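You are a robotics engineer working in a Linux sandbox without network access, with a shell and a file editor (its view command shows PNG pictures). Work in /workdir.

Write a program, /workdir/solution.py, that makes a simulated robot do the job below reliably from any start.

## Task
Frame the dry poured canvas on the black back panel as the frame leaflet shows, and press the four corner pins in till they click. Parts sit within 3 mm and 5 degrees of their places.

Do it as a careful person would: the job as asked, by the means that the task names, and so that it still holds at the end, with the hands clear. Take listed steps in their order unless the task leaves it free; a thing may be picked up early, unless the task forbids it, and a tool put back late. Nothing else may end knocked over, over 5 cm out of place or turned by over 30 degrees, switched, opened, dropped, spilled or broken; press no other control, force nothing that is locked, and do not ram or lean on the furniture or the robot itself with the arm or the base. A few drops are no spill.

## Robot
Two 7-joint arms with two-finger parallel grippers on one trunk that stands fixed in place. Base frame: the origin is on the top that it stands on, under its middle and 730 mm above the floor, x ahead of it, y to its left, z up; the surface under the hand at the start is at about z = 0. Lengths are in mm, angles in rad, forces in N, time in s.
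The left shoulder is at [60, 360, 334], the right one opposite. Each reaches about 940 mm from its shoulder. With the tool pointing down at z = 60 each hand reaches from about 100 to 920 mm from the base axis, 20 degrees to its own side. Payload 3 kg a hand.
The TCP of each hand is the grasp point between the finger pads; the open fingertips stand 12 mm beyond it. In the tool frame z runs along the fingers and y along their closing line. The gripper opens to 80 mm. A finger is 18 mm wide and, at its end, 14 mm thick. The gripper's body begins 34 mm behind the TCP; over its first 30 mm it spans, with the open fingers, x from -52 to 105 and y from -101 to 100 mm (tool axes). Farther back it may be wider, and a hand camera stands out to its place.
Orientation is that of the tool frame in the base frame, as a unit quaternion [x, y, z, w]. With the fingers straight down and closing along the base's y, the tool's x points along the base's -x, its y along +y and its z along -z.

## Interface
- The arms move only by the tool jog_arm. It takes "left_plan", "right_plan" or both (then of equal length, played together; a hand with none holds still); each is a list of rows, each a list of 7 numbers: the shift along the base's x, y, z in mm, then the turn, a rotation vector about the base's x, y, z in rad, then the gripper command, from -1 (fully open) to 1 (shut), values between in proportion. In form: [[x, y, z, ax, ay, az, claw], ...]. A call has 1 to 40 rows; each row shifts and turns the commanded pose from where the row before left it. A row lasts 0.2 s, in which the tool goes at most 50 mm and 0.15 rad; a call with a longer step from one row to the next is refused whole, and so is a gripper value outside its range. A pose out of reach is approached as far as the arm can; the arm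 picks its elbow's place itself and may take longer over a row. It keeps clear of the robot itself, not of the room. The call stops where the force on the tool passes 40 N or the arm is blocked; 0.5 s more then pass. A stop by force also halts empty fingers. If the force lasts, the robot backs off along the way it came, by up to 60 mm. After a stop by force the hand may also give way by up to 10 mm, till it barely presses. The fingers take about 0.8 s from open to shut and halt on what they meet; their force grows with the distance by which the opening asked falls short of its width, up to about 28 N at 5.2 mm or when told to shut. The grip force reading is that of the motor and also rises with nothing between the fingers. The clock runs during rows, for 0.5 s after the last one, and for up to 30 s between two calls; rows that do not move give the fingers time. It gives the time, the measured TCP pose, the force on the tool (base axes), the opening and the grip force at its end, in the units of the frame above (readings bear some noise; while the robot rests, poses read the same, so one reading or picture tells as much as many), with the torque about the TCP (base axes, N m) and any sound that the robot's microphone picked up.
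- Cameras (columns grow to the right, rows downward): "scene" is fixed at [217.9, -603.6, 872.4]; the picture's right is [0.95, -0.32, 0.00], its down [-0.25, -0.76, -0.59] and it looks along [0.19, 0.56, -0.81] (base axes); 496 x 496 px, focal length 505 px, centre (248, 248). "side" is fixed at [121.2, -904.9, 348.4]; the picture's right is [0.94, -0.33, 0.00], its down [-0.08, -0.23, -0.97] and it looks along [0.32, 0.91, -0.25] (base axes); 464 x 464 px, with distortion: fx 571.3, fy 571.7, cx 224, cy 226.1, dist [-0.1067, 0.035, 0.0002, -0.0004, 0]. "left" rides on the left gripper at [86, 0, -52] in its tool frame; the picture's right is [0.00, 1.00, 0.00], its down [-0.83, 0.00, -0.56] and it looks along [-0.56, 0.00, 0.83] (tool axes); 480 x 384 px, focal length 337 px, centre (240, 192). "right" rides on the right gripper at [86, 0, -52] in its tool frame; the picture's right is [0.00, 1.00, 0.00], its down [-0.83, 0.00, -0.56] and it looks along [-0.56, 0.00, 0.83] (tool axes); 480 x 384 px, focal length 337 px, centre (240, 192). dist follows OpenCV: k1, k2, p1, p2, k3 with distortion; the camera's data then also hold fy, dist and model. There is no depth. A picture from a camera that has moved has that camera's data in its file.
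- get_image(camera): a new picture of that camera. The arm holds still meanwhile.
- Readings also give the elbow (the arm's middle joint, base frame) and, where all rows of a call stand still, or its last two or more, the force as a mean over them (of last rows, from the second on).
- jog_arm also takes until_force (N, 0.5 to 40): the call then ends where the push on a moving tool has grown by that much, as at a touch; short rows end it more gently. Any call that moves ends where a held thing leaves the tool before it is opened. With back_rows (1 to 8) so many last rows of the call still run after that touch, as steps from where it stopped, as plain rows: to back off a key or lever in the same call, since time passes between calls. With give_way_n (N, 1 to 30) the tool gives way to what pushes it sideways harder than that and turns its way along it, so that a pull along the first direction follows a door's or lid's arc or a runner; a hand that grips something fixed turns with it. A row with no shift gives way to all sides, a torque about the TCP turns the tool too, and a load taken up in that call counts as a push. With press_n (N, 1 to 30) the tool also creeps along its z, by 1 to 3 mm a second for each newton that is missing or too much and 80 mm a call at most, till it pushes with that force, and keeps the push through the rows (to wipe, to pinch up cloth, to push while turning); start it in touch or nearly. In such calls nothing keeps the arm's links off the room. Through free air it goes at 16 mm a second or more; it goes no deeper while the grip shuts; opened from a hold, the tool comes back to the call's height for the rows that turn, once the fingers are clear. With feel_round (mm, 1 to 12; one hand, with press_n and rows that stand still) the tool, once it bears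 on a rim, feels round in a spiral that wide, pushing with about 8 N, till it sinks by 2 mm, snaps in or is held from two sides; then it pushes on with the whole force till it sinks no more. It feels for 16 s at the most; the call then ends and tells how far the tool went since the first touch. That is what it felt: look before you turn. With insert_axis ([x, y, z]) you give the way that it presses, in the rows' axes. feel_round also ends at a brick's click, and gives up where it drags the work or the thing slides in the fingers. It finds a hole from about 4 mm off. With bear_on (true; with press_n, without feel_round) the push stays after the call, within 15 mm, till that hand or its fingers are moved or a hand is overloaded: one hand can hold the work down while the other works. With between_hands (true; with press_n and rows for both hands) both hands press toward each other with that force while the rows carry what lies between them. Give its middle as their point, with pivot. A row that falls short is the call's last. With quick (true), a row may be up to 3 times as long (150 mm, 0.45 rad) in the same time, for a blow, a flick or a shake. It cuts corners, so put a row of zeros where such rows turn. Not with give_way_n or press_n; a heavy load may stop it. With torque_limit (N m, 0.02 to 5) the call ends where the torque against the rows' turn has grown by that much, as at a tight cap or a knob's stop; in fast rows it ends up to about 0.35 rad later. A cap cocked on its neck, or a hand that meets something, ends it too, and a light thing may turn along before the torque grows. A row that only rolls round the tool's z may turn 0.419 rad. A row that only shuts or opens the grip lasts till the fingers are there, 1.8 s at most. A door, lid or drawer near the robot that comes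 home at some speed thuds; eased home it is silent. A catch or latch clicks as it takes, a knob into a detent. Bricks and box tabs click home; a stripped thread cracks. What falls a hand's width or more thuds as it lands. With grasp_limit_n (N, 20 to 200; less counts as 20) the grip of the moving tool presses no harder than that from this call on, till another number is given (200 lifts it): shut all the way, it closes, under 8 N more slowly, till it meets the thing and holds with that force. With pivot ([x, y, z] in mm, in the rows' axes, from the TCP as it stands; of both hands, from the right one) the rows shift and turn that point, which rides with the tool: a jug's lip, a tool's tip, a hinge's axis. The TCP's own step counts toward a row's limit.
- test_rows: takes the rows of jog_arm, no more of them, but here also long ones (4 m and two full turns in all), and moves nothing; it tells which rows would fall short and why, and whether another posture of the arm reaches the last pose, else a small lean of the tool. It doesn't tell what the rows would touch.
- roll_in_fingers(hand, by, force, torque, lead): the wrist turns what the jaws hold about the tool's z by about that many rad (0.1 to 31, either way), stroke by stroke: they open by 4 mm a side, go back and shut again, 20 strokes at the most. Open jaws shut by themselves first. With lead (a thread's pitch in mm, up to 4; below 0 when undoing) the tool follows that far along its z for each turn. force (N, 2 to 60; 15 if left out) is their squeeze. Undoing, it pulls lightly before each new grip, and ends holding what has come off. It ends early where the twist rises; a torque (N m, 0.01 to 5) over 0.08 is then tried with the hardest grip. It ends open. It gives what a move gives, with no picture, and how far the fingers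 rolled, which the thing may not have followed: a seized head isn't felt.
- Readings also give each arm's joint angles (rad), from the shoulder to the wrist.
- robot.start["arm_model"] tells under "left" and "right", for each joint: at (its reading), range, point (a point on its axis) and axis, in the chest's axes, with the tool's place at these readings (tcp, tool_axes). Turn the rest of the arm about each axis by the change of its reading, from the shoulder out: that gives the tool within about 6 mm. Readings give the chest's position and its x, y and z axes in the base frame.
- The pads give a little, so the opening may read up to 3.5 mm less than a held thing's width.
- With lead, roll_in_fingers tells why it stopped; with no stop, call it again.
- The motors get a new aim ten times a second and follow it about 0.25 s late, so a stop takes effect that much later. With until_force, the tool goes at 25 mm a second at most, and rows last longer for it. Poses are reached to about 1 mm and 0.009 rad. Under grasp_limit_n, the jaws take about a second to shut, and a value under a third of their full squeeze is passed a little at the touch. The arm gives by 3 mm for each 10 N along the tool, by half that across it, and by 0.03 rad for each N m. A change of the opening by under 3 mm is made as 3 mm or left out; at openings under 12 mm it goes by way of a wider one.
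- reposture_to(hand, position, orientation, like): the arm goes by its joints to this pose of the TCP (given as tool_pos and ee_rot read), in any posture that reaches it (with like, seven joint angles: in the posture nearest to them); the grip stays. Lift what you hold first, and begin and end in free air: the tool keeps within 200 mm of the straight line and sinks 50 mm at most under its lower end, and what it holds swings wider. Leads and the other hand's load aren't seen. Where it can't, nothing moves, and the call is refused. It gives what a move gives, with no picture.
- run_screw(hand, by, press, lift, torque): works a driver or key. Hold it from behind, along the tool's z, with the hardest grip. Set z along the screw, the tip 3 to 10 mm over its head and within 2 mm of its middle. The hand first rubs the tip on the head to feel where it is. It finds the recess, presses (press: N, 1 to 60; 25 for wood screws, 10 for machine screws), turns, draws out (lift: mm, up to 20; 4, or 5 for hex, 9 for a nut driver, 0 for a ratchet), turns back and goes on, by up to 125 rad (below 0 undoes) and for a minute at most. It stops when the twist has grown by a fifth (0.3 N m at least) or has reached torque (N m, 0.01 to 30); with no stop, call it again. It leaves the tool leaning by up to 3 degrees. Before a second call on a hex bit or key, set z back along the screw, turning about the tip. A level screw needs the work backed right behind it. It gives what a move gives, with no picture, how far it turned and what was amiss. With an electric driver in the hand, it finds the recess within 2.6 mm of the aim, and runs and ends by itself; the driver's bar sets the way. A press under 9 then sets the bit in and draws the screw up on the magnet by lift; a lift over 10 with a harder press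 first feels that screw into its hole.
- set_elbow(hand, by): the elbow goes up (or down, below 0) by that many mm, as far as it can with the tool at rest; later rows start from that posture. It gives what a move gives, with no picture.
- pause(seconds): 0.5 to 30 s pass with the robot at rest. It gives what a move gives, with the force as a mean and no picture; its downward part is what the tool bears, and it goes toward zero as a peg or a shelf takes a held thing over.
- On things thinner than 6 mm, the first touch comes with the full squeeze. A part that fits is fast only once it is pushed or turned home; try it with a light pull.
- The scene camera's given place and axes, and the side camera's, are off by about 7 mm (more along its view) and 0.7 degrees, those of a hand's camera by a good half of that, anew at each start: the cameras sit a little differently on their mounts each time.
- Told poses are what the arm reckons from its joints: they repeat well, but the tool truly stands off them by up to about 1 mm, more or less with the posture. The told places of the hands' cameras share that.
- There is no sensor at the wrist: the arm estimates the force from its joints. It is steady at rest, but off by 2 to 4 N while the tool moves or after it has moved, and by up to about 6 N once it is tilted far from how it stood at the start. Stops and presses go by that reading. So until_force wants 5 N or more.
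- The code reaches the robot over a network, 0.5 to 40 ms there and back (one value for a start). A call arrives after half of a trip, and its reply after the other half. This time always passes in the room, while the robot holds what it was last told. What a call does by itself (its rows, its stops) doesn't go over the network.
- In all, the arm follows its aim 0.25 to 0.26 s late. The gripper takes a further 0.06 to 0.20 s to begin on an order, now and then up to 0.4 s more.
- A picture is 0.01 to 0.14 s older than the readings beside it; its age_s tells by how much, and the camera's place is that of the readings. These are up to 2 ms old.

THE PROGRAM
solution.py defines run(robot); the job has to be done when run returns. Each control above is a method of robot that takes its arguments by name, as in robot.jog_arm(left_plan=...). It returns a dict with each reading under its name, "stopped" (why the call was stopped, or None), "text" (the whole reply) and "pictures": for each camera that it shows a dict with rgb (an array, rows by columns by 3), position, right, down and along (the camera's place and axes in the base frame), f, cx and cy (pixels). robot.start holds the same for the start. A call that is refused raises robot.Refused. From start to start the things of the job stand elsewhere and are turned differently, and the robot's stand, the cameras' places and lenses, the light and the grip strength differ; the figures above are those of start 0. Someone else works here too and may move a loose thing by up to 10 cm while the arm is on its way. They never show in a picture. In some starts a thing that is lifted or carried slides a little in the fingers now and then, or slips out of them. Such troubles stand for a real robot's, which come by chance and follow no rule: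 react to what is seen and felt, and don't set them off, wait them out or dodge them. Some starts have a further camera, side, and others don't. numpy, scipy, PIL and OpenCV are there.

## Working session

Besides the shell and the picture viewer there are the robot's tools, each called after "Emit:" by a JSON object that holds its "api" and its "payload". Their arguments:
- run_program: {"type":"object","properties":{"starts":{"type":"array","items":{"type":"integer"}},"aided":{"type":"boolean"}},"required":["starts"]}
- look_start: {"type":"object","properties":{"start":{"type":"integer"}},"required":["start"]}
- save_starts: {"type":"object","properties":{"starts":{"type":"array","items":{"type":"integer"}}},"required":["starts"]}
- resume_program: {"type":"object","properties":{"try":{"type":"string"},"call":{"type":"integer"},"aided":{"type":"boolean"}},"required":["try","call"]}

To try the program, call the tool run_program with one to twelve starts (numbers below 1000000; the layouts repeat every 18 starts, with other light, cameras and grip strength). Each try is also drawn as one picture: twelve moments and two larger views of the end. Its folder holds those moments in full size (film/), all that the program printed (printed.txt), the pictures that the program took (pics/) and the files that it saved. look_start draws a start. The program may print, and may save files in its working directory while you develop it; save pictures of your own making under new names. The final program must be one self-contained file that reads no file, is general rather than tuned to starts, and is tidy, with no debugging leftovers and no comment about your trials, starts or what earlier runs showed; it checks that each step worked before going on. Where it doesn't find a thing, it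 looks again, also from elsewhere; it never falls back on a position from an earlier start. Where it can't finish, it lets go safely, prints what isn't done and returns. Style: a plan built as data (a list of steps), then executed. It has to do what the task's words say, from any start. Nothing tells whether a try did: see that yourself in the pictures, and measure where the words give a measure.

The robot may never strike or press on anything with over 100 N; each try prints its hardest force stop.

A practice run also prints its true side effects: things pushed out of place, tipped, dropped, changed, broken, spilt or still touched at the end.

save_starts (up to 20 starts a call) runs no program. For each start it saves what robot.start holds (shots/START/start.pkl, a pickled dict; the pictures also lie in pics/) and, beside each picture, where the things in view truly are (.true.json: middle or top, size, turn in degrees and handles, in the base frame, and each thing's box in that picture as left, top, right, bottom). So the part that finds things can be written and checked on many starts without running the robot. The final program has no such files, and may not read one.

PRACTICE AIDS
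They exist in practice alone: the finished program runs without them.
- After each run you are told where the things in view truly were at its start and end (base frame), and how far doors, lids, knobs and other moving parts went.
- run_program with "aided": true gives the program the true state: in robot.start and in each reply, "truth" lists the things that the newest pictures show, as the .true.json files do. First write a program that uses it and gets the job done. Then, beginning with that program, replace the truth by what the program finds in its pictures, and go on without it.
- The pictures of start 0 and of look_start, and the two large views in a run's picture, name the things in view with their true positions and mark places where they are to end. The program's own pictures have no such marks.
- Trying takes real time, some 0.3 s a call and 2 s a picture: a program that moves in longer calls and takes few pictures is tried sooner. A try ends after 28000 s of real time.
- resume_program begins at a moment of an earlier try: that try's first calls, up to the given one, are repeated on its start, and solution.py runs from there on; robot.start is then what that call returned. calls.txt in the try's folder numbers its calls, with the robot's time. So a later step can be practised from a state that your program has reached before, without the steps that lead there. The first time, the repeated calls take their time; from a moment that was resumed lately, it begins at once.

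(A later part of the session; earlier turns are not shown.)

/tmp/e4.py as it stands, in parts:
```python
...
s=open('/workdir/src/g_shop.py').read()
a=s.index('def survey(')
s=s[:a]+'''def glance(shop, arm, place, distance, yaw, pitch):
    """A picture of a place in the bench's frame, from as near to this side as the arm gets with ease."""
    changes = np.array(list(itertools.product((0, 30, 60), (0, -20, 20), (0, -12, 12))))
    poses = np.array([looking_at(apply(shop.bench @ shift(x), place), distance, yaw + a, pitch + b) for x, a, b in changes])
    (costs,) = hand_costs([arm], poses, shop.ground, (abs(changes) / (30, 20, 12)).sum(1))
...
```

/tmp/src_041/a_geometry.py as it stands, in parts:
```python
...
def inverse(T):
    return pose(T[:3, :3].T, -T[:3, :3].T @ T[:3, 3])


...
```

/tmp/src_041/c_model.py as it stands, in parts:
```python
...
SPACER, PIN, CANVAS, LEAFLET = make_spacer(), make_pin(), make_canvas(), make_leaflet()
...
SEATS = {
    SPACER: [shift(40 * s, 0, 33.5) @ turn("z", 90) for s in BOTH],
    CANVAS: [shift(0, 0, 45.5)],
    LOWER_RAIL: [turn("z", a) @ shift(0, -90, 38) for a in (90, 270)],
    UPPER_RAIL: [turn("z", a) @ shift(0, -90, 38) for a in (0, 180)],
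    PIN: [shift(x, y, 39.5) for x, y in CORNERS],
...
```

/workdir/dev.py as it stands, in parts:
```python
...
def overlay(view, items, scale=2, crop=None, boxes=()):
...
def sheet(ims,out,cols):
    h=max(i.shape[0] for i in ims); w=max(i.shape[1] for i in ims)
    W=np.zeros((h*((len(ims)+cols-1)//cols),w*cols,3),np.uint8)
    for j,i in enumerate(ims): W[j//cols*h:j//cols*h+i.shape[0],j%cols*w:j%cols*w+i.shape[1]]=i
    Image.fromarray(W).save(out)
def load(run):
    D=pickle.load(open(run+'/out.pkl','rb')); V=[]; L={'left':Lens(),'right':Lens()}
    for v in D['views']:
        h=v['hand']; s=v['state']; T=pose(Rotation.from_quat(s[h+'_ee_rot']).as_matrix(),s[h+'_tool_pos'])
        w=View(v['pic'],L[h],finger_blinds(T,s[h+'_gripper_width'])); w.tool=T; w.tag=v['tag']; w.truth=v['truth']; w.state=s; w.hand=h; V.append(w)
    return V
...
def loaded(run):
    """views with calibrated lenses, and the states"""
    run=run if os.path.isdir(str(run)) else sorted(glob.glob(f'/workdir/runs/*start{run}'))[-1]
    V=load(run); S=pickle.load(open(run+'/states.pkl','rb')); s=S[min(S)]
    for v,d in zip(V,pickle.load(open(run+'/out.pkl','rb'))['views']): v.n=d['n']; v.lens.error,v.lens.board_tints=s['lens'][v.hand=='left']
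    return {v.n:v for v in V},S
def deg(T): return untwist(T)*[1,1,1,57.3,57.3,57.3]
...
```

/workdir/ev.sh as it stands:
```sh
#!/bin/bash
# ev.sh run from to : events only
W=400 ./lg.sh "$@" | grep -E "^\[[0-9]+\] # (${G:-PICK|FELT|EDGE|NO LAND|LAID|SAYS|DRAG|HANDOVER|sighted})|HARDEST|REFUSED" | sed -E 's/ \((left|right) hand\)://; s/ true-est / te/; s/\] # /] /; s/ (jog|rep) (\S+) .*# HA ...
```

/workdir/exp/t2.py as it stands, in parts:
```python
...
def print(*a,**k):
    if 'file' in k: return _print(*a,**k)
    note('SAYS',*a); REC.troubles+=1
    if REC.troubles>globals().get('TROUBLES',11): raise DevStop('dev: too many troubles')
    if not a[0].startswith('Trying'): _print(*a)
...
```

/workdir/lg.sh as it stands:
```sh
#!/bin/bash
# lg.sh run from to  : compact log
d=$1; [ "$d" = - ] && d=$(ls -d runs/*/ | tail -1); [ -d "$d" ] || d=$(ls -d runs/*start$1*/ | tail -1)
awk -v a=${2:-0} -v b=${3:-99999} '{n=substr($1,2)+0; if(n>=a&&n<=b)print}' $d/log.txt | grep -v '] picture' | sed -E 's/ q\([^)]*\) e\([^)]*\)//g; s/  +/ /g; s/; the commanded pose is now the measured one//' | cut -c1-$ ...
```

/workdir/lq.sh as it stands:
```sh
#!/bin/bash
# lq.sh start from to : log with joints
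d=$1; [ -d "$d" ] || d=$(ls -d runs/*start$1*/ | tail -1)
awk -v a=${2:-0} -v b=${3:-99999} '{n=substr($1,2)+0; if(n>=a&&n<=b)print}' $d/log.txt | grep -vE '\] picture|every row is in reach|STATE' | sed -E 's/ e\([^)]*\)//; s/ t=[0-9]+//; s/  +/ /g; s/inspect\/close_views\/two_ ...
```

```bash
cd /workdir && cat src/h_grips.py; cat dev.py
```

```text
# ---------------------------------------------------------------------------------------------
# Choosing how to take a part and how to set it down. Costs are about 1 for each thing that is
# awkward, and infinite for what cannot be done.
# ---------------------------------------------------------------------------------------------

DIRECT, BY_THE_TABLE, BY_THE_OTHER_HAND, AWKWARD = 0.0, 4.0, 8.0, 9.5
LEAST_GAP, RELEASE_GAP = 2.5, 3.5
WIDEST = 60.0
BATCH = 400


class Grips:
    """Ways to take a shape, as tool poses in its frame. Each row is a pose, the point that it
    grips, a cost, the detour that the part then makes to its seat, and by how many degrees the
    fingers may come askew."""

    def __init__(self, shape, rows):
        rows = [row for row in rows if not inside(apply(inverse(row[0]), shape.skin), HAND_BOXES, 3).any()]
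        self.square, self.detours = np.array([row[0] for row in rows]), np.array([row[3] for row in rows])
        ways = [(shift(*point) @ turn("x", skew) @ shift(*-point) @ G, k, cost + abs(skew) / 12, abs(skew))
                for k, (G, point, cost, _, most) in enumerate(rows) for skew in range(-most, most + 1, 10)]
        columns = [np.array(column) for column in zip(*ways)]
        widths = widths_across(shape, columns[0])
        self.poses, self.rows, self.costs, self.skews, self.widths = (a[widths < WIDEST] for a in (*columns, widths))


def widths_across(shape, grips, margin=2):
    """How far the fingers, wider by the margin, must be open to come to these poses on a shape."""
    x, y, z = np.moveaxis(clouds_at(np.linalg.inv(grips), shape.skin), -1, 0)
    return 2 * (abs(y) * ((abs(x) < 9 + margin) & (z < FINGERTIP))).max(1)


def tips_at(frame, lean, depth):
    """The tool pose that leans in a frame with z up, with the fingers' lowest corner so deep."""
    corner = np.array([-9 * np.sign(lean), 0, FINGERTIP])
    return frame @ shift(z=-depth) @ turn("y", lean) @ DOWN @ shift(*-corner)


def in_own_view(points):
    """Which points of the tool's frame the hand's camera sees."""
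    x, _, z = apply(turn("y", CAMERA_LEAN), points - CAMERA_PLACE).T
    return abs(x) < 0.53 * z


def bar_grips(shape, offsets, depths):
    """Across a bar, from above or from a side."""
    rows, length = [], shape.size[0]
    for roll, offset in itertools.product((0, 90, -90), sorted({s * x for x in offsets for s in BOTH})):
        points = apply(turn("x", -roll), shape.skin)
        section = points[abs(points[:, 0] - offset) < 9]
        low, high = section.min(0), section.max(0)
        top = turn("x", roll) @ shift(offset, (low[1] + high[1]) / 2, high[2])
        for depth, flip, lean in itertools.product(depths, (0, 180), (-25, -18, -10, 0, 15, 30, 40)):
            G = tips_at(top @ turn("z", flip) @ shift(5 * np.sign(lean)), lean, depth)
            ends = apply(inverse(G), [(s * length / 2, 0, 0) for s in BOTH])
            cost = (lean / 35) ** 2 + (2.5 * offset / length) ** 2 + 0.7 * (not in_own_view(ends).any())
            detour = DIRECT
            if roll:
                leaves_room = offset * G[0, 0] > 0.22 * length and lean <= 0
                detour = BY_THE_OTHER_HAND + BY_THE_TABLE * (not leaves_room)
            rows.append((G, apply(top, (0, 0, -depth / 2)), cost + 0.5 * (depth < 12) + (depth < 6), detour, 40))
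    return Grips(shape, rows)


LYING = turn("y", 83)


def pin_grips():
    """Round the head, round the shaft, or across the head's faces with the fingertips just short
    of the shaft. At a lean of 0 the fingers come from the pin's side, at 90 from beyond its head."""
    rows, head = [], 20 * UP
    for lean, flip in itertools.product((-55, -45, -35, -20, 0, 12, 24, 32, 39, 45, 52, 60, 70, 80, 90), (0, 180)):
        frame = shift(*head) @ turn("y", 90 + lean) @ turn("z", flip)
        for x, z in ((0, 6.5), (0, 9), (0, 10.5), (-3.7, 7.9), (3.7, 7.9), (-5, 9), (5, 9)):
            cost = 0.1 * abs(x) + 0.15 * (z - 6.5)
            rows.append((frame @ shift(-x, 0, -z), head, cost, DIRECT if lean > 20 and not flip else BY_THE_TABLE, 20))
    for lean, flip, along in itertools.product((-25, -15, 0, 15, 30, 40), (0, 180), (5, -3, -10, -16)):
        G = tips_at(shift(z=along) @ inverse(LYING) @ turn("z", flip), lean, 3.2 + along / 8)
        rows.append((G, along * UP, 1 + (min(along, 0) / 11) ** 2, BY_THE_TABLE, 50))
    for lean, flip, aside in itertools.product(range(-48, 49, 12), (90, -90), (-5, 0, 5)):
        frame = shift(*head) @ turn("z", lean) @ turn("y", 90) @ turn("z", flip)
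        rows.append((frame @ shift(aside, 0, -FINGERTIP - 3.6), head, 1.2 + abs(aside) / 8 + abs(lean) / 48, BY_THE_TABLE, 10))
    return Grips(PIN, rows)


GRIPS = {SPACER: bar_grips(SPACER, (0, 20, 37, 62, 69), (13, 8)), PIN: pin_grips(),
         LOWER_RAIL: bar_grips(LOWER_RAIL, (0, 24, 42, 60), (5, 7, 14)),
         UPPER_RAIL: bar_grips(UPPER_RAIL, (0, 24, 42, 60), (5, 7, 14))}

# How far above its seat a part first meets something, and from how far above it may be let go.
FIRST_MEETS = {SPACER: PEG_HEIGHT, LOWER_RAIL: PEG_HEIGHT, UPPER_RAIL: 19.0, PIN: 40.0}
MOST_DROP = {SPACER: 3.0, LOWER_RAIL: 5.0, UPPER_RAIL: 5.0, PIN: 26.0}


def alike(shape, poses):
    """The poses, and all others in which a shape fills the same room."""
    spins = np.array([turn("z", a) for a in range(0, 360, 15 if shape is PIN else 90 if shape is CANVAS else 180)])
    return (np.array(poses)[:, None] @ spins).reshape(-1, 4, 4)


def ways_in(shape, seats):
    """The poses in which a part may be brought to the seats. A rail leans outwards about its
    underside, so that it is on its pegs before the inner finger comes down to the canvas."""
    if shape in RAILS:
        seats = [S @ shift(0, 0.4, -17) @ turn("x", lean) @ shift(z=17) for S in seats for lean in (3.5, 7, 11)]
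    return alike(shape, seats)


def finger_clouds(poses, widths, gap):
    points = skin(finger_boxes(0, 2 * gap), 5)
    sides = np.repeat(BOTH, len(points) // 2)[:, None] * [0, 0.5, 0]
    return clouds_at(poses, points + np.reshape(widths, (-1, 1, 1)) * sides)


def summed(costs, *stages):
    """Adds to the costs what each stage gives for the indices of the cases that are still open."""
    costs = np.array(costs, float)
    for stage in stages:
        hopeful = np.flatnonzero(np.isfinite(costs))
        for k in range(0, len(hopeful), BATCH):
            costs[hopeful[k:k + BATCH]] += stage(hopeful[k:k + BATCH])
    return costs


def lean_costs(poses):
    return np.where(poses[:, 2, 2] < -0.25, 0.5 * (1 + poses[:, 2, 2]), np.inf)


def hand_costs(arms, poses, relief, costs=0.0):
    """Adds what it costs each arm to bring its hand to these poses, the fingers aside."""
    costs = summed(costs + lean_costs(poses),
                   lambda k: tightness(relief, clouds_at(poses[k], HAND_SKIN), (2, 1.5), (10, 10)))
    return np.array([summed(costs, lambda k: reach_cost(arm, poses[k], relief)) for arm in arms])


def pick_costs(arms, poses, widths, relief):
    """What it costs each arm to put its fingers round a part at these tool poses."""
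    def fingers(k):
        near, far = relief.headroom(finger_clouds(poses[k], widths[k], LEAST_GAP), 1, 4)
        return np.where(near < 0.7, np.inf, 0.7 * ramp(near, 2, 0.7) + ramp(far, 0.7, -2))

    return hand_costs(arms, poses, relief, summed(lean_costs(poses), fingers))


def landings(arms, shape, grips, targets, relief, most_drop):
    """For each arm, grip and target pose of a part, the cost of letting it go there; and for each
    grip and target, how far above the target the hand has to stay."""
    poses = (targets[None] @ grips[:, None]).reshape(-1, 4, 4)
    widths = np.repeat(widths_across(shape, grips), len(targets))

    def needed(k):
        return np.maximum(0.7 - relief.headroom(finger_clouds(poses[k], widths[k], RELEASE_GAP), 1)[0],
                          4 - relief.headroom(clouds_at(poses[k], HAND_SKIN), 3)[0]).clip(0)

    drops = summed(np.where(np.isfinite(lean_costs(poses)), 0, np.inf), needed)
    poses[:, 2, 3] += np.minimum(drops, most_drop)
    costs = hand_costs(arms, poses, relief, np.where(drops > most_drop, np.inf, (drops / most_drop) ** 2))
    return costs.reshape(len(arms), len(grips), -1), drops.reshape(len(grips), -1)


Pick = collections.namedtuple("Pick", "cost part arm grip square width detour")


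def picks_for(arms, part, seats, relief, most=np.inf):
    """Yields different ways to take a part that is to go to one of the seats, cheapest first."""
    grips, spins = GRIPS[part.shape], np.eye(4)[None]
    if part.shape is PIN:
        spins = alike(PIN, spins) if part.T[2, 2] > 0.9 else np.array([turn("z", a) for a in (0, -10, 10)])
    poses = (spins[:, None] @ grips.poses).reshape(-1, 4, 4)
    rows, widths, skews, own_costs = (np.tile(a, len(spins)) for a in (grips.rows, grips.widths, grips.skews, grips.costs))
    if any(math.dist(S[:3, 3], part.place) < 12 for S in seats):
        own_costs = np.where(skews, np.inf, own_costs)
    detours = np.maximum(grips.detours[rows], BY_THE_TABLE * ((skews > 10) | (not len(seats))))
    least = own_costs + detours
    order = np.argsort(least)[:(least < most).sum()]
    costs, detours = np.full((len(arms), len(poses)), np.inf), np.tile(detours, (len(arms), 1))
    hands, spent = clouds_at(poses, np.array([(0, 0, -150), (100, 0, -60)])), np.zeros(costs.shape, bool)
    seating = {}
    for first in range(0, len(order), BATCH):
        batch, rest = order[first:first + BATCH], order[first + BATCH:]
        costs[:, batch] = pick_costs(arms, part.T @ poses[batch], widths[batch], relief) + own_costs[batch]
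        direct = batch[np.isfinite(costs[:, batch].min(0)) & (detours[0, batch] == DIRECT)]
        new = sorted(set(rows[direct]) - set(seating))
        if new:
            onward, _ = landings(arms, part.shape, grips.square[new], ways_in(part.shape, seats), relief, MOST_DROP[part.shape])
            seating.update(zip(new, np.minimum(onward.min(2), BY_THE_TABLE).T))
        for k in direct:
            detours[:, k] = seating[rows[k]]
        costs[:, batch] += detours[:, batch]
        costs[spent] = np.inf
        while costs.min() < least[rest].min(initial=most):
            a, k = np.unravel_index(costs.argmin(), costs.shape)
            square = spins[k // len(grips.rows)] @ grips.square[rows[k]]
            yield Pick(costs[a, k], part, arms[a], poses[k], square, widths[k], detours[a, k])
            spent[a] |= abs(hands - hands[k]).max((1, 2)) < 15
            costs[spent] = np.inf


def pick_cost(arms, part, seats, relief, most):
    """The cost of the best way to take a part, or the most that matters."""
    return next((pick.cost for pick in picks_for(arms, part, seats, relief, most)), most)
import pickle, glob, sys, os, time
for f in sorted(glob.glob('/workdir/src/[a-y]_*.py')):
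    exec(compile(open(f).read(), f, 'exec'))
from PIL import Image
np.set_printoptions(precision=1,suppress=True,linewidth=200)
def overlay(view, items, scale=2, crop=None, boxes=()):
    im=cv2.resize(view.rgb.astype(np.uint8),None,fx=scale,fy=scale,interpolation=cv2.INTER_CUBIC)
    allp=[]
    for shape,T in items:
        at,px,n,_=view.drawn(shape,T,boxes); allp.append(px)
        for p in px: cv2.circle(im,tuple(np.round(((p+0.5)*scale-0.5)*16).astype(int)),12,(0,255,255),-1,cv2.LINE_AA,4)
    if crop is not None:
        c=np.concatenate(allp); c=(c.min(0)+c.max(0))/2*scale if len(c) else view.centre*scale
        im=cv2.getRectSubPix(im,crop,tuple(map(float,c)))
    return im[::-1,::-1]
def sheet(ims,out,cols):
    h=max(i.shape[0] for i in ims); w=max(i.shape[1] for i in ims)
    W=np.zeros((h*((len(ims)+cols-1)//cols),w*cols,3),np.uint8)
    for j,i in enumerate(ims): W[j//cols*h:j//cols*h+i.shape[0],j%cols*w:j%cols*w+i.shape[1]]=i
    Image.fromarray(W).save(out)
def load(run):
    D=pickle.load(open(run+'/out.pkl','rb')); V=[]; L={'left':Lens(),'right':Lens()}
    for v in D['views']:
        h=v['hand']; s=v['state']; T=pose(Rotation.from_quat(s[h+'_ee_rot']).as_matrix(),s[h+'_tool_pos'])
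        w=View(v['pic'],L[h],finger_blinds(T,s[h+'_gripper_width'])); w.tool=T; w.tag=v['tag']; w.truth=v['truth']; w.state=s; w.hand=h; V.append(w)
    return V
def truths(V):
    return list({(t['name'],*t['centre']):t for v in V for t in v.truth}.values())
NAMES={'spacer':'canvas spacer','lower rail':'lower frame rail','upper rail':'upper frame rail','pin':'corner pin','canvas':'dry poured canvas'}
class Fake:
    def __init__(s,start): s.start=start
def world(n):
    D=pickle.load(open(f'/workdir/worlds/{n}.pkl','rb')); shop=Shop(Fake(D['start'])); shop.bench=D['bench']; shop.furnish(placed(D['leaflet'],LEAFLET.boxes))
    S={s.name:s for s in SEATS}; shop.parts=[Part(S[k],T) for k,T in D['parts']]; return shop
def loaded(run):
    """views with calibrated lenses, and the states"""
    run=run if os.path.isdir(str(run)) else sorted(glob.glob(f'/workdir/runs/*start{run}'))[-1]
    V=load(run); S=pickle.load(open(run+'/states.pkl','rb')); s=S[min(S)]
    for v,d in zip(V,pickle.load(open(run+'/out.pkl','rb'))['views']): v.n=d['n']; v.lens.error,v.lens.board_tints=s['lens'][v.hand=='left']
    return {v.n:v for v in V},S
def deg(T): return untwist(T)*[1,1,1,57.3,57.3,57.3]
def state(run,n):
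    run=run if os.path.isdir(str(run)) else sorted(glob.glob(f'/workdir/runs/*start{run}'))[-1]
    S=pickle.load(open(run+'/states.pkl','rb')); s=S[max(k for k in S if k<=n)]
    D=pickle.load(open('/workdir/worlds/0.pkl','rb')); shop=Shop(Fake(dict(D['start'],arm_model=s['model'])))
    N={x.name:x for x in SEATS}; shop.bench=s['bench']; shop.furnish(s['backdrop'][:2] if 'backdrop' in s else s['scenery'][len(FIXTURES+PEG_BOXES):][:2])
    for k,T,seated in s['parts']: shop.parts.append(Part(N[k],T)); shop.parts[-1].seated=seated
    return shop
def desc(p):
    G=p.square; skew=math.degrees(np.linalg.norm(step_between(G,p.grip)[3:]))
    if p.part.shape is PIN: d='l%d%s'%(round(math.degrees(math.asin(-G[2,2]))),'' if G[2,0]<1e-6 else 'f')+('E' if abs(G[2,1])>.5 else 's' if apply(G,(0,0,8))[2]<12 else '')
    else: d='o%d/p%d'%(apply(G,(0,0,12))[0],round(math.degrees(math.asin(G[0,2]))))
    return '%s%.1f(%s k%d d%.1f)'%(p.arm.name[0].upper(),p.cost,d,round(skew),p.detour)
```

```bash
cd /workdir && G='SAYS|DRAG|NO LAND|END|FELT.*False|EDGE None|PICK|HANDOVER|LAID|sighted|inspect upper' W=190 ./ev.sh 391 | tail -32
```

```text
[581] SAYS Trying again: the fingers missed the upper rail.
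[593] inspect upper rail 0.16 [ 0.2 0.7 0.5 -3. 0.2 0. ] te[-1. 8.8 -1.2] tilt 12 at [-35. 377.6 29.2] misfit 291.7
[593] sighted upper rail 0.69 [-31.9 385.7 34.1] up 0.98
[594] PICK upper rail [-31.9 385.7 34.1] L9.3(o20/p-18 k40 d4.0)
[601] SAYS Trying again: the upper rail has been moved.
[611] sighted upper rail 0.64 [-34.2 385.4 32.6] up 0.98
[618] inspect upper rail 0.60 [ 0.4 0.3 1.2 -0. -0.4 0. ] te[-2.2 0.4 -5.7] tilt 12 at [-33.8 386. 33.7] misfit 303.5
[618] sighted upper rail 0.59 [-38.5 385.9 32.9] up 0.98
[619] PICK upper rail [-33.8 386. 33.7] L9.0(o60/p0 k40 d4.0)
[629] SAYS Trying again: the fingers missed the upper rail.
[645] inspect upper rail 0.26 [ 3.9 -5.9 4.5 -9.9 1.8 -1.9] te[ -2.3 10.7 -14.5] tilt 28 at [-32.7 380.7 39.5] misfit 302.3
[645] sighted upper rail 0.41 [-30.5 381.5 38.4] up 0.93
[645] SAYS Trying again: the upper rail is not where it was.
[656] sighted upper rail 0.34 [-34.7 386.3 27.7] up 0.99
[664] sighted upper rail 0.38 [-25.9 383.7 37.7] up 0.94
[700] sighted upper rail 0.59 [-30.2 380.3 42. ] up 0.94
[769] SAYS Trying again: the left arm has no clear way.
[777] sighted upper rail 0.32 [-49.2 130. 71.3] up 0.36
[825] sighted upper rail 0.50 [-110.6 388.1 64.5] up 0.17
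[866] sighted upper rail 0.31 [-24.2 394.8 67.9] up -0.03
[899] sighted upper rail 0.73 [-19.1 369.7 36.9] up 0.85
[913] inspect upper rail 0.36 [ 9.1 6.8 3.7 -1.3 0.8 -5. ] te[-24.1 13.2 -10.9] tilt 28 at [-10.8 378.3 35.9] misfit 300.5
[913] sighted upper rail 0.38 [-34.2 382.6 30.7] up 0.99
[913] SAYS Trying again: the upper rail is not where it was.
[926] sighted upper rail 0.36 [-19. 389.6 59.8] up 0.91
[934] sighted upper rail 0.36 [ 7.1 393.1 60.1] up -0.08
[942] sighted upper rail 0.33 [-47.5 369.8 46.5] up -0.31
[959] sighted upper rail 0.32 [ 7.7 120.6 33.5] up 0.66
[968] sighted upper rail 0.36 [-27.5 380.4 35.3] up 0.92
[1075] sighted upper rail 0.57 [-85.4 -0.7 72. ] up -0.03
[1128] SAYS Giving up: the upper rail is nowhere to be seen. Not done: set the two upper rails across them; press the four corner pins in; check the finished frame; take the hands clear.
[1128] END cpu 648 real 1487
```

```bash
cd /workdir && G='SAYS|DRAG|NO LAND|END|FELT.*False|EDGE None|PICK|HANDOVER|LAID|sighted|inspect upper|last_look upper' W=190 ./ev.sh 391 0 581 | cut -c1-170; W=170 ./lq.sh 391 570 582
```

```text
[65] sighted canvas 0.83 [ 60.7 -279.5 50.5] up 1.00
[65] sighted upper rail 0.93 [-35.5 376.5 29.1] up 1.00
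[65] sighted upper rail 0.92 [ -0.6 222.5 28.7] up 1.00
[65] sighted lower rail 0.88 [ -0.2 164.8 29.1] up 1.00
[65] sighted lower rail 0.85 [ -0.1 280.8 29.2] up 1.00
[65] sighted spacer 0.80 [-140.5 -295.9 24.5] up 1.00
[65] sighted spacer 0.73 [ -60.3 -278.9 25.2] up 1.00
[65] sighted pin 0.82 [-87.7 128.8 17.9] up 0.09
[65] sighted pin 0.75 [ 94.7 -120.7 17.6] up 0.14
[65] sighted pin 0.73 [-152.6 75.7 12.9] up -0.22
[65] sighted pin 0.69 [156.5 14.6 6.5] up 0.05
[77] PICK spacer [ -59.4 -279.9 24.5] L0.9(o0/p0 k0 d0.0)
[82] SAYS Trying again: the spacer has been moved.
[98] sighted spacer 0.66 [-111.1 -303.6 25.3] up 1.00
[111] DRAG spacer [-140. -297.2 24.6] [array([-6., 19.]), array([ -8., -18.]), array([-13., 43.])]
[113] DRAG slide drag spacer [-140. -297.2 24.6] [-6. 19.] left [-145.6 -230.7 27.8] z [-0.3 0. -0.9] y [0. 1. 0.]
[136] PICK spacer [-141. -291. 24.7] R5.0(o67/p-40 k10 d0.3)
[147] NO LANDING
[159] LAID [-209.6 0.5 11.7]
[174] PICK spacer [-110.5 -304.4 24.5] L4.3(o33/p-10 k0 d0.5)
[175] reposture_to take/pass_to/swing REFUSED it found no way there; nothing moved [ 240. -271. 150.] [ 1.3 0.5 0. 1.9 0.1 0.5 -0.3]
[188] reposture_to seat/pass_to/swing REFUSED it found no way there; nothing moved [ 240. -271. 159.] [ 1.3 0.5 0. 1.9 0.1 0.6 -0.3]
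[224] PICK spacer [-209.2 0.5 12.5] R5.6(o66/p-30 k0 d0.2)
[307] PICK pin [-152.5 76.6 12.4] L4.6(l0 k0 d4.0)
[338] LAID [ -90.4 -300.2 17.1]
[362] PICK pin [ 94.6 -120.8 17.1] R6.5(l0E k0 d4.0)
[389] LAID [120. 224.8 17.2]
[403] PICK pin [157.6 16.8 5.4] L7.4(l0E k10 d4.0)
[427] LAID [-119.8 -225.1 17.1]
[438] PICK lower rail [ -0.2 165. 29. ] L1.1(o-27/p-15 k0 d0.3)
[483] PICK lower rail [ -0.5 281.2 28.7] R1.8(o27/p10 k0 d0.5)
[529] inspect upper rail 0.92 [-0. 0.5 0.2 0.4 0.1 -0.1] te[-0. 0.5 0.1] tilt 0 at [ -0.6 223. 28.9] misfit 133.7
[530] PICK upper rail [ -0.6 223. 28.9] L1.2(o-3/p-18 k0 d0.3)
[534] last_look upper rail 0.84 [ 0.9 -0.4 -0. -0. -0. 0.1] te[-0.9 0.8 0.1] tilt 0
[565] inspect upper rail 0.90 [ 1.6 -0.8 -0.4 -0.7 0.2 -0.7] te[0.1 1.3 0.4] tilt 0 at [ 1.6 89.2 37.6] misfit 2.8
[573] inspect upper rail 0.93 [-0.3 0.5 -0.4 -0.6 0.3 0.2] te[-0.2 0.4 0.3] tilt 0 at [-35.7 377. 28.7] misfit 290.6
[574] PICK upper rail [-35.7 377. 28.7] L8.8(o56/p-10 k30 d4.0)
[578] last_look upper rail 0.83 [ 0.5 -0.1 -0. -0. 0. 0.1] te[-0.7 0.5 0.3] tilt 0
[581] SAYS Trying again: the fingers missed the upper rail.
[571] rep insp/pass_to/swing L0 p(339.5 338.5 171.9) F(1.6 -1.1 0.3) w80.0 q(0.3 -0.2 0.0 2.8 -0.4 1.1 -0.4) 
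[572] jog insp/pass_to L1 p(338.7 338.6 173.3) F(1.6 -1.1 -0.4) w80.0 q(0.3 -0.3 0.0 2.8 -0.4 1.1 -0.4) 
[573] # inspect upper rail 0.93 [-0.3 0.5 -0.4 -0.6 0.3 0.2] te[-0.2 0.4 0.3] tilt 0 at [-35.7 377. 28.7] misfit 290.6
[574] # PICK upper rail [-35.7 377. 28.7] L8.8(o56/p-10 k30 d4.0)
[575] jog take/set_gap L3 p(338.7 338.6 173.2) F(1.6 -1.2 -0.4) w36.8 q(0.3 -0.3 0.0 2.8 -0.4 1.1 -0.4) 
[576] rep take/pass_to/swing L0 p(376.6 368.0 84.8) F(0.8 -2.4 1.6) w36.8 q(0.3 0.1 -0.1 2.8 -0.8 0.7 -2.3) 
[577] jog take/pass_to L1 p(376.6 367.9 83.8) F(0.9 -2.7 1.8) w36.8 q(0.3 0.1 -0.1 2.8 -0.8 0.7 -2.3) 
[578] # last_look upper rail 0.83 [ 0.5 -0.1 -0. -0. 0. 0.1] te[-0.7 0.5 0.3] tilt 0
[579] jog take L2 p(376.6 368.2 68.1) F(0.4 -2.6 2.6) w36.8 q(0.3 0.1 -0.1 2.8 -0.8 0.7 -2.2) 
[580] jog take/touch {'until_force': 8} L6 p(376.7 368.3 52.4) F(-0.9 -3.2 0.2) w36.8 q(0.3 0.2 -0.1 2.7 -0.8 0.7 -2.2) 
[581] jog take/set_gap L3 p(377.8 367.6 56.2) F(0.0 -1.5 12.3) w0.0 q(0.3 0.2 -0.1 2.7 -0.8 0.7 -2.2) 
[581] # SAYS Trying again: the fingers missed the upper rail.
[582] jog recover/set_gap L3 p(377.7 367.5 56.2) F(0.7 -1.6 0.5) w8.0 q(0.3 0.2 -0.1 2.7 -0.8 0.7 -2.2) 
```

```bash
cd /workdir && cat > /tmp/st.py <<'E'
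import glob,re,collections
rows=collections.defaultdict(lambda:[0,0,[]])
for d in sorted(glob.glob('runs/0[234]*_start*')):
    if int(d[5:8])<28: continue
    try: L=open(d+'/log.txt').read().split('\n')
    except: continue
    cur=None
    for l in L:
        m=re.match(r'\[(\d+)\] # PICK (spacer|lower rail|upper rail|pin) \[(.*?)\] ([LR])([\d.]+)\((\S+) k(\d+) d([\d.]+)\)',l)
        if m: cur=m; continue
        if cur and ('# look_at_load' in l or '# SAYS' in l):
            kind=cur[2] if 'rail' not in cur[2] else 'rail'
            if 'has been moved' in l: cur=None; continue
            key=(kind,int(cur[7])); rows[key][0]+=1
            if 'SAYS' in l: rows[key][1]+=1; rows[key][2].append(f"{d[5:8]}/{int(d.split('start')[1])%18}:{cur[6]}:{l.split(': ')[1][4:22]}")
            cur=None
for k in sorted(rows): print(k,rows[k][0],'failed',rows[k][1],rows[k][2][-7:])
E
python3 /tmp/st.py
```

```text
('pin', 0) 227 failed 16 ['035/11:l-18s:fingers missed a p', '035/11:l-18s:fingers missed a p', '036/6:l39:right arm stopped ', '036/12:l0E:fingers missed a p', '036/12:l0E:fingers missed a p', '037/2:l12f:fingers met someth', '040/16:l39:left arm stopped s']
('pin', 10) 33 failed 3 ['033/7:l39:left arm stopped s', '035/4:l-8s:fingers missed a p', '036/12:l0E:fingers met someth']
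('pin', 20) 11 failed 4 ['036/10:l45:fingers missed a p', '036/10:l60:left arm finds no ', '036/10:l60:left arm finds no ', '036/10:l60:left arm finds no ']
('pin', 40) 3 failed 1 ['035/4:l-23fs:right arm stopped ']
('rail', 0) 171 failed 2 ['032/13:o-27/p-10:left arm stopped s', '037/3:o-27/p-10:right arm stopped ']
('rail', 10) 2 failed 0 []
('rail', 20) 4 failed 1 ['032/0:o-24/p0:left arm stopped s']
('rail', 30) 2 failed 1 ['042/13:o56/p-10:fingers missed the']
('rail', 40) 1 failed 1 ['042/13:o60/p0:fingers missed the']
('spacer', 0) 99 failed 13 ['032/17:o66/p-30:left arm stopped s', '032/17:o66/p-30:left arm stopped s', '032/17:o66/p-30:left arm stopped s', '040/17:o59/p-30:left arm stopped s', '040/17:o59/p-30:left arm stopped s', '042/8:o37/p0:left arm stopped s', '042/17:o59/p-30:left arm stopped s']
('spacer', 10) 16 failed 2 ['033/2:o-20/p0:right arm stopped ', '037/1:o37/p0:left arm stopped s']
('spacer', 20) 5 failed 0 []
```

```bash
cd /workdir && rm -f v/a.png && cat > /tmp/p.py <<'E'
from dev import *
V,S=loaded(391)
ims=[V[n].rgb.astype(np.uint8)[::-1,::-1] for n in sorted(V) if n in(570,573,578,593,645,913)]
print([n for n in sorted(V) if 560<n<660])
sheet(ims,'v/a.png',3)
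E
PYTHONPATH=. python3 /tmp/p.py
```

```text
Traceback (most recent call last):
  File "/tmp/p.py", line 1, in <module>
    from dev import *
  File "/workdir/dev.py", line 3, in <module>
    exec(compile(open(f).read(), f, 'exec'))
    ~~~~^^^^^^^^^^^^^^^^^^^^^^^^^^^^^^^^^^^^
  File "/workdir/src/a_geometry.py", line 6, in <module>
    import cv2
ModuleNotFoundError: No module named 'cv2'
```

```bash
cd /workdir && printf '#!/bin/bash\ncd /workdir; PYTHONPATH=/workdir:/tmp:$PYTHONPATH python3 "$@"\n' > py && chmod +x py && ./py /tmp/p.py
```

```text
[561, 565, 569, 573, 578, 589, 593, 601, 607, 611, 614, 618, 626, 641, 645, 652, 656]
```

View /workdir/v/a.png

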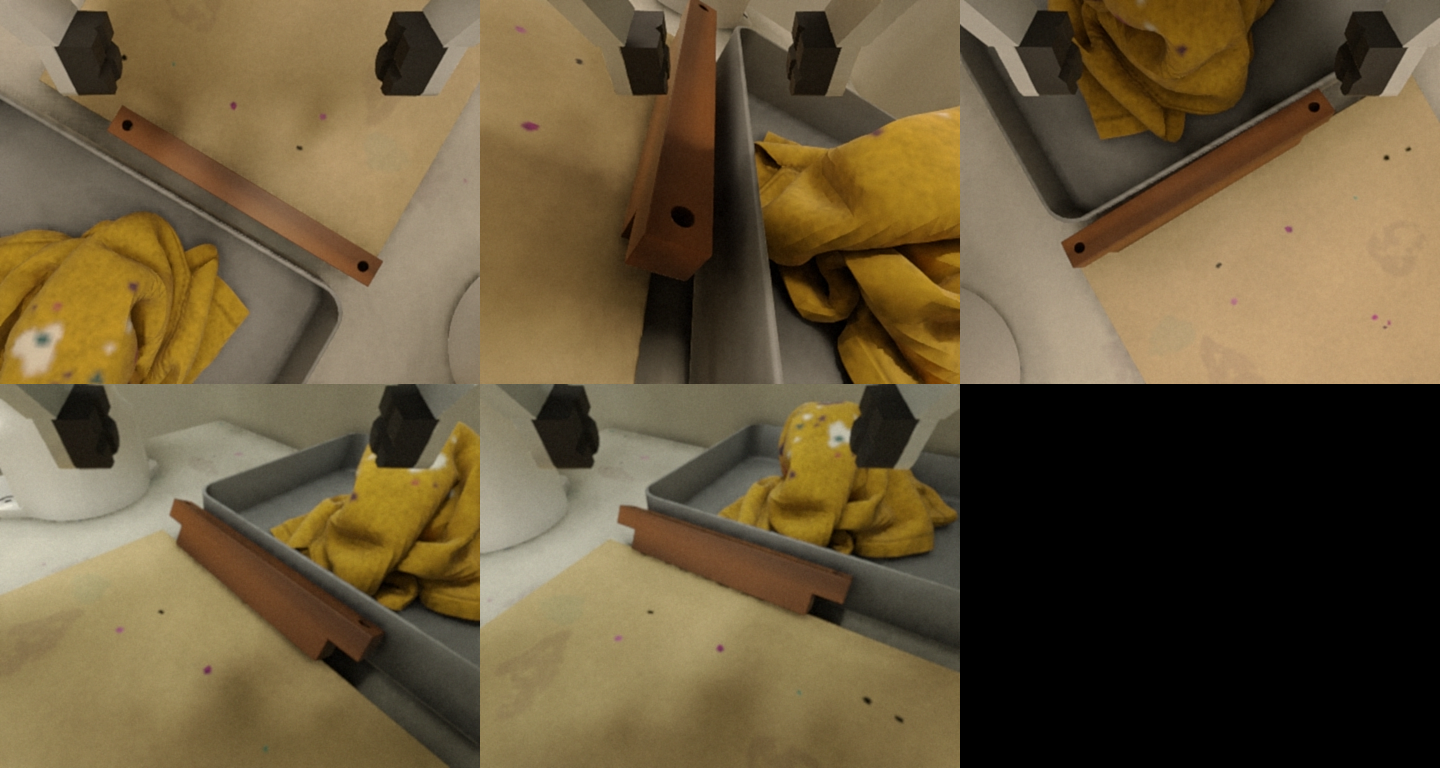

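```bash
cd /workdir && rm -f v/a.png && cat > /tmp/p.py <<'E'
from dev import *
ims=[]
for run,ns in((395,(187,194)),(386,(182,))):
    V,S=loaded(run); D=pickle.load(open(sorted(glob.glob(f'runs/*start{run}'))[-1]+'/out.pkl','rb'))
    for n,name,before,after in D['loads']:
        if n in ns:
            ims.append(overlay(V[n],[(SPACER,before)],1.3)); ims.append(overlay(V[n],[(SPACER,after)],1.3))
            print(run,n,deg(inverse(V[n].tool)@before),deg(inverse(V[n].tool)@after), inverse(before)@V[n].tool)
sheet(ims[:1]+ims[2:4]+ims[4:],'v/a.png',3)
E
./py /tmp/p.py
```

```text
395 187 [-57.7   0.   18.8 179.3  -0.  -15.7] [-57.7   0.   18.8 179.3  -0.  -15.7] [[ 1.  -0.  -0.2 60.1]
 [-0.  -1.   0.   0. ]
 [-0.2  0.  -1.   8.5]
 [ 0.   0.   0.   1. ]]
395 194 [-57.7   0.   18.8 179.3  -0.  -15.7] [ -42.8   -0.    42.1 -170.7    0.7   54.3] [[ 1.  -0.  -0.2 60.1]
 [-0.  -1.   0.   0. ]
 [-0.2  0.  -1.   8.5]
 [ 0.   0.   0.   1. ]]
386 182 [ -62.     0.     2.5   -0.  -180.    -0. ] [-59.2   0.1  -0.2  -0.4 179.1   0.9] [[ -1.    0.    0.  -62. ]
 [ -0.    1.   -0.   -0. ]
 [ -0.    0.   -1.    2.5]
 [  0.    0.    0.    1. ]]
```

View /workdir/v/a.png

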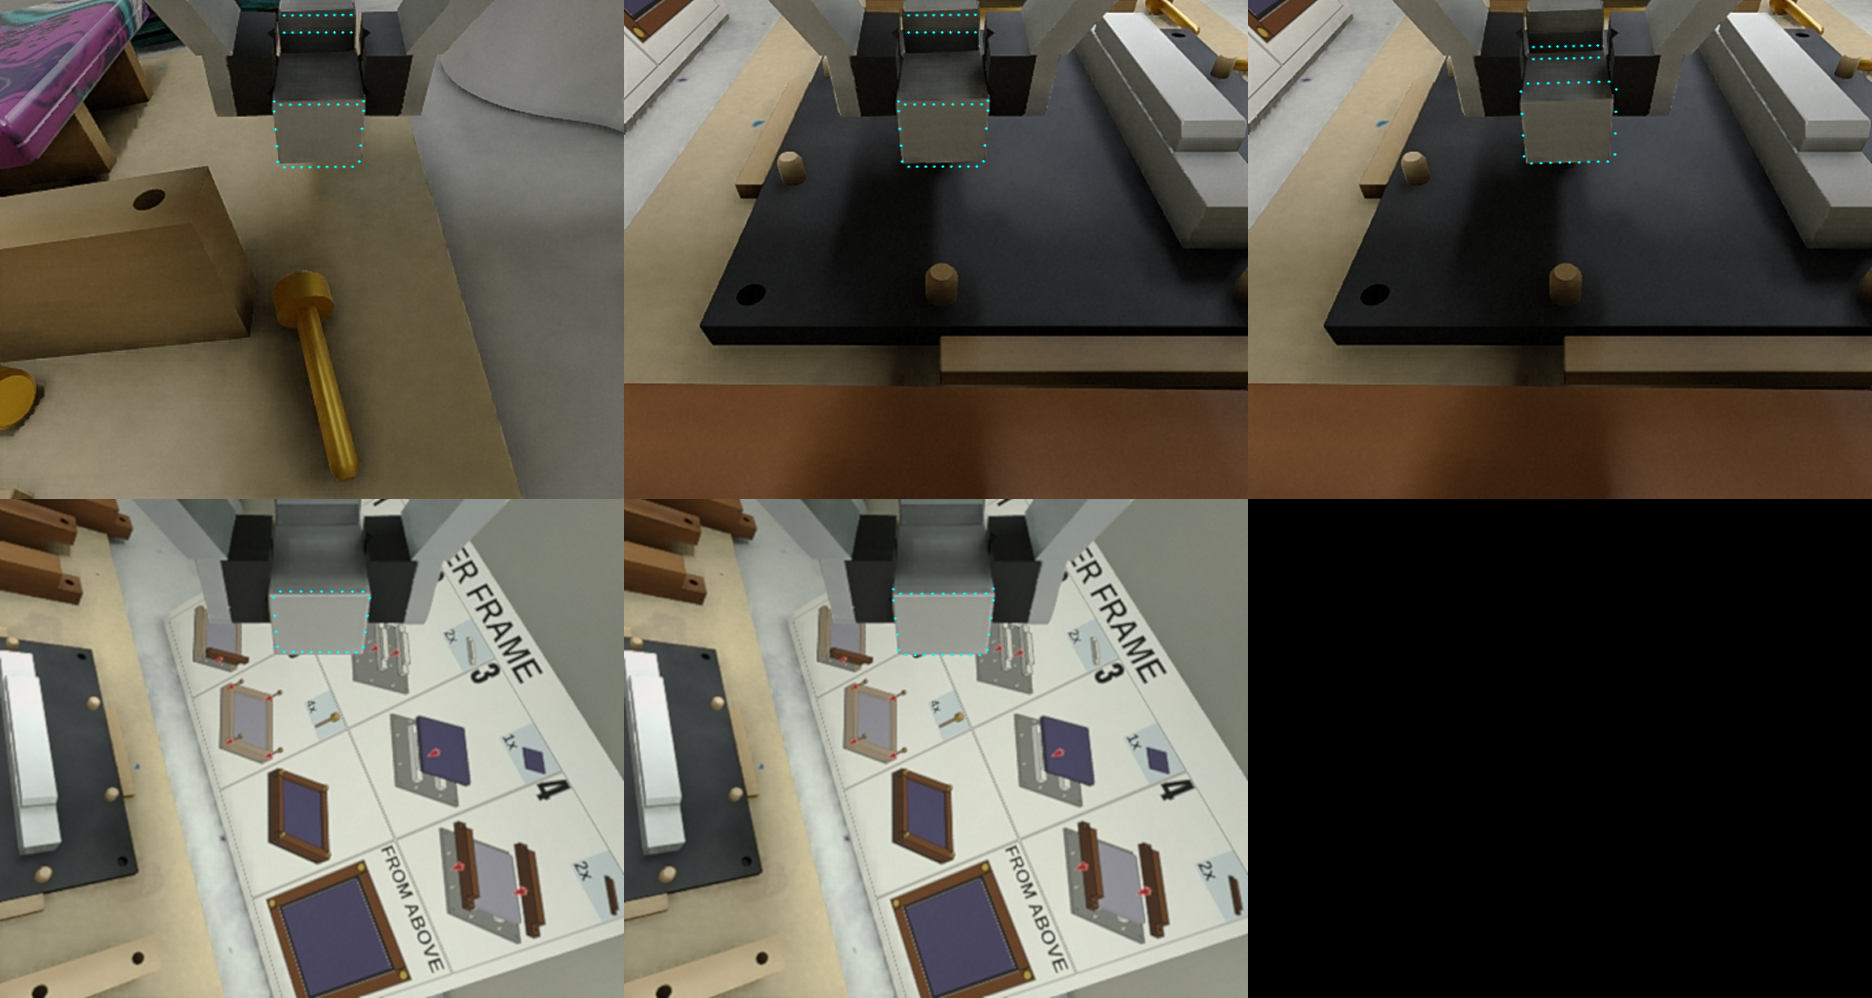

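```bash
cd /workdir && cat > /tmp/st.py <<'E'
import glob,re,collections
n=0
for d in sorted(glob.glob('runs/0[34]*_start*')):
    try: L=open(d+'/log.txt').read().split('\n')
    except: continue
    for l in L:
        m=re.match(r'\[(\d+)\] # look_at_load (.*?) ([\d.]+)/([\d.]+) \[(.*?)\] true-est \[(.*?)\]',l)
        if m:
            a,b=float(m[3]),float(m[4]); e=[float(x) for x in m[6].split()]; big=max(map(abs,e))>3.5
            if b>a+0.115 or big: print(d[5:8],d.split('start')[1],m[1],m[2],a,b,re.sub(r'\s+',' ',m[5]),'| err',e,'BAD' if big else '')
            else: n+=1
print(n,'others fine')
E
python3 /tmp/st.py
```

```text
036 183 438 upper rail 0.35 0.66 -0.9 -0.6 1.3 1.3 0.8 -0.2 | err [1.3, -0.4, -1.7] 
036 184 287 pin 0.35 0.57  3.8 -1.2 -5.4 5.1 22.5 -0.2 | err [0.2, -1.6, 1.1] 
036 186 467 pin 0.31 0.44 -0.9 0.4 -4. -0.1 5.3 0.  | err [-3.3, -3.9, -0.3] BAD
036 186 473 pin 0.37 0.4  0.3 -0.9 -0.1 0.2 -0.5 -0.  | err [-4.7, 0.2, 0.8] BAD
036 186 590 pin 0.0 0.0 0. 0. 0. 0. 0. 0. | err [9.0, -8.0, -35.3] BAD
036 186 641 pin 0.37 0.53  5.8 -0.3 -2.1 1.1 -12.7 -0.3 | err [0.0, 0.4, 6.3] BAD
037 181 313 pin 0.37 0.4  0.6 0.5 0.3 -0.1 -0.3 0.  | err [4.8, 3.1, 1.0] BAD
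037 181 322 pin 0.19 0.64  5.2 2.3 1.7 9.5 -15.9 1.  | err [3.1, 0.2, 6.0] BAD
037 182 322 pin 0.13 0.53 -3.7 -0.5 0.1 -2.5 11.8 0.3 | err [-0.7, -0.3, -3.3] 
037 182 359 pin 0.17 0.41 -5.3 -2. -2. -2.5 23.3 -0.3 | err [4.1, -4.3, -7.3] BAD
037 182 370 pin 0.29 0.38 0. 0. 0. 0. 0. 0. | err [-4.3, 5.9, -4.6] BAD
037 183 91 spacer 0.38 0.51 -1.8 0.2 0.9 -0.4 14.6 -1.3 | err [1.1, 2.1, -3.2] 
037 183 803 pin 0.34 0.62  9.2 -0.1 0.5 0.5 -24.7 0.1 | err [1.4, 0.3, 9.4] BAD
037 190 745 pin 0.14 0.17 0. 0. 0. 0. 0. 0. | err [3.6, -1.2, 0.2] BAD
037 192 157 spacer 0.37 0.5  2.1 -0.3 8.4 0.3 4.6 -0.7 | err [0.1, 1.4, -6.8] BAD
037 192 752 pin 0.4 0.66  2.2 0.9 -1.1 -0.5 -5.1 0.1 | err [2.4, 2.3, 0.4] 
038 181 77 pin 0.25 0.31 0. 0. 0. 0. 0. 0. | err [4.8, 4.1, -0.4] BAD
038 181 86 pin 0.29 0.38 0. 0. 0. 0. 0. 0. | err [6.9, -2.2, 0.1] BAD
039 185 24 pin 0.37 0.59  4.5 -0.5 1.2 2.5 -17.1 0.4 | err [-3.4, -0.8, 3.6] BAD
040 360 91 spacer 0.39 0.61  0.7 0.3 -1.9 0.1 -4.8 -0.4 | err [-0.4, -1.3, 2.3] 
040 371 435 pin 0.26 0.7  4.5 -0. -1.3 -0.6 -12.7 -0.1 | err [0.0, 1.2, 4.4] BAD
040 375 813 pin 0.3 0.64  3.5 -0. 0.7 0.2 -12. 0.  | err [0.8, -1.5, 3.7] BAD
040 377 347 pin 0.36 0.64  5.9 -0.7 -1.9 0.5 -13. 0.  | err [1.0, 0.6, 7.0] BAD
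042 379 127 spacer 0.3 0.71  1.8 1.2 -7. 0.6 -10.7 -0.6 | err [-0.3, -1.9, -0.6] 
042 379 262 pin 0.08 0.28 0. 0. 0. 0. 0. 0. | err [6.7, 2.8, -0.5] BAD
042 383 89 spacer 0.25 0.52  1.7 0.1 -4.2 -0.1 2.9 -0.2 | err [0.1, 1.2, 4.5] BAD
042 383 219 pin 0.21 0.64  5.5 -0.4 -1.8 0.7 -13. 0.1 | err [-0.5, 0.3, 6.0] BAD
042 386 182 spacer 0.38 0.56 -2.8 0.1 2.7 -0.6 -0.9 -0.3 | err [1.0, 0.4, -1.8] 
042 391 236 spacer 0.31 0.86  1.5 -0.3 -4.1 0.1 -0.9 0.2 | err [0.4, -1.3, 4.3] BAD
042 391 540 upper rail 0.34 0.56  3.4 -0.3 -0.3 0.3 0.3 -0.3 | err [-4.2, 1.0, 1.0] BAD
042 395 194 spacer 0.2 0.33  10.6 0. -25.5 0.9 -25.3 0.4 | err [0.0, -11.1, 26.8] BAD
042 395 196 spacer 0.34 0.34  0. -0.1 -0.2 0.1 -0.2 -0.2 | err [-0.1, -11.9, 27.2] BAD
9 others fine
```

```bash
cd /workdir && rm -f v/a.png && cat > /tmp/p.py <<'E'
from dev import *
ims=[]
for run,ns in((391,(236,540)),(383,(89,)),('runs/037_start192',(157,))):
    V,S=loaded(run); d=run if isinstance(run,str) else sorted(glob.glob(f'runs/*start{run}'))[-1]; D=pickle.load(open(d+'/out.pkl','rb'))
    for n,name,before,after in D['loads']:
        if n in ns:
            sh={s.name:s for s in SEATS}[name]
            for T in(before,after): ims.append(overlay(V[n],[(sh,T)],2)[:330,330:630])
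            print(run,n,deg(inverse(V[n].tool)@before),deg(inverse(V[n].tool)@after),[t for t in V[n].truth if math.dist(t['centre'],before[:3,3])<15],before[:3,3])
sheet(ims,'v/a.png',4)
E
./py /tmp/p.py | cut -c1-420
```

```text
391 236 [ 60.   -0.   40.4  -0.  150.   -0. ] [ 56.7  -0.3  43.3   0.3 149.1  -0. ] [{'name': 'canvas spacer', 'centre': [144.0, -2.0, 50.0], 'size': [148.0, 20.0, 25.0], 'yaw': -90.0, 'tilt': 0, 'foot_top_z': [37.0, 62.0]}] [143.3  -2.2  49.8]
391 540 [  6.7  -0.   23.8 177.8  -0.  -28.2] [  10.     0.3   23.  -177.5   -0.5   27.7] [{'name': 'upper frame rail', 'centre': [353.0, 221.0, 66.0], 'size': [200.0, 20.0, 34.0], 'yaw': 0.0, 'tilt': 1, 'foot_top_z': [48.0, 83.0]}] [353.8 220.3  65.3]
383 89 [-20.4   0.1  11.2  -0.1 179.7   0.6] [ -22.1    0.2   15.4    0.4 -177.5   -0.8] [{'name': 'canvas spacer', 'centre': [394.0, -52.0, 63.0], 'size': [148.0, 20.0, 25.0], 'yaw': 89.0, 'tilt': 1, 'foot_top_z': [50.0, 76.0]}] [393.8 -51.5  62.6]
runs/037_start192 157 [-62.    0.    2.5 180.   -0.   -0. ] [ -59.9    0.3   -5.9 -179.6   -1.    -7.2] [{'name': 'canvas spacer', 'centre': [173.0, -103.0, 34.0], 'size': [148.0, 20.0, 25.0], 'yaw': -90.0, 'tilt': 1, 'foot_top_z': [20.0, 47.0]}] [ 173.2 -102.3   32.4]
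```

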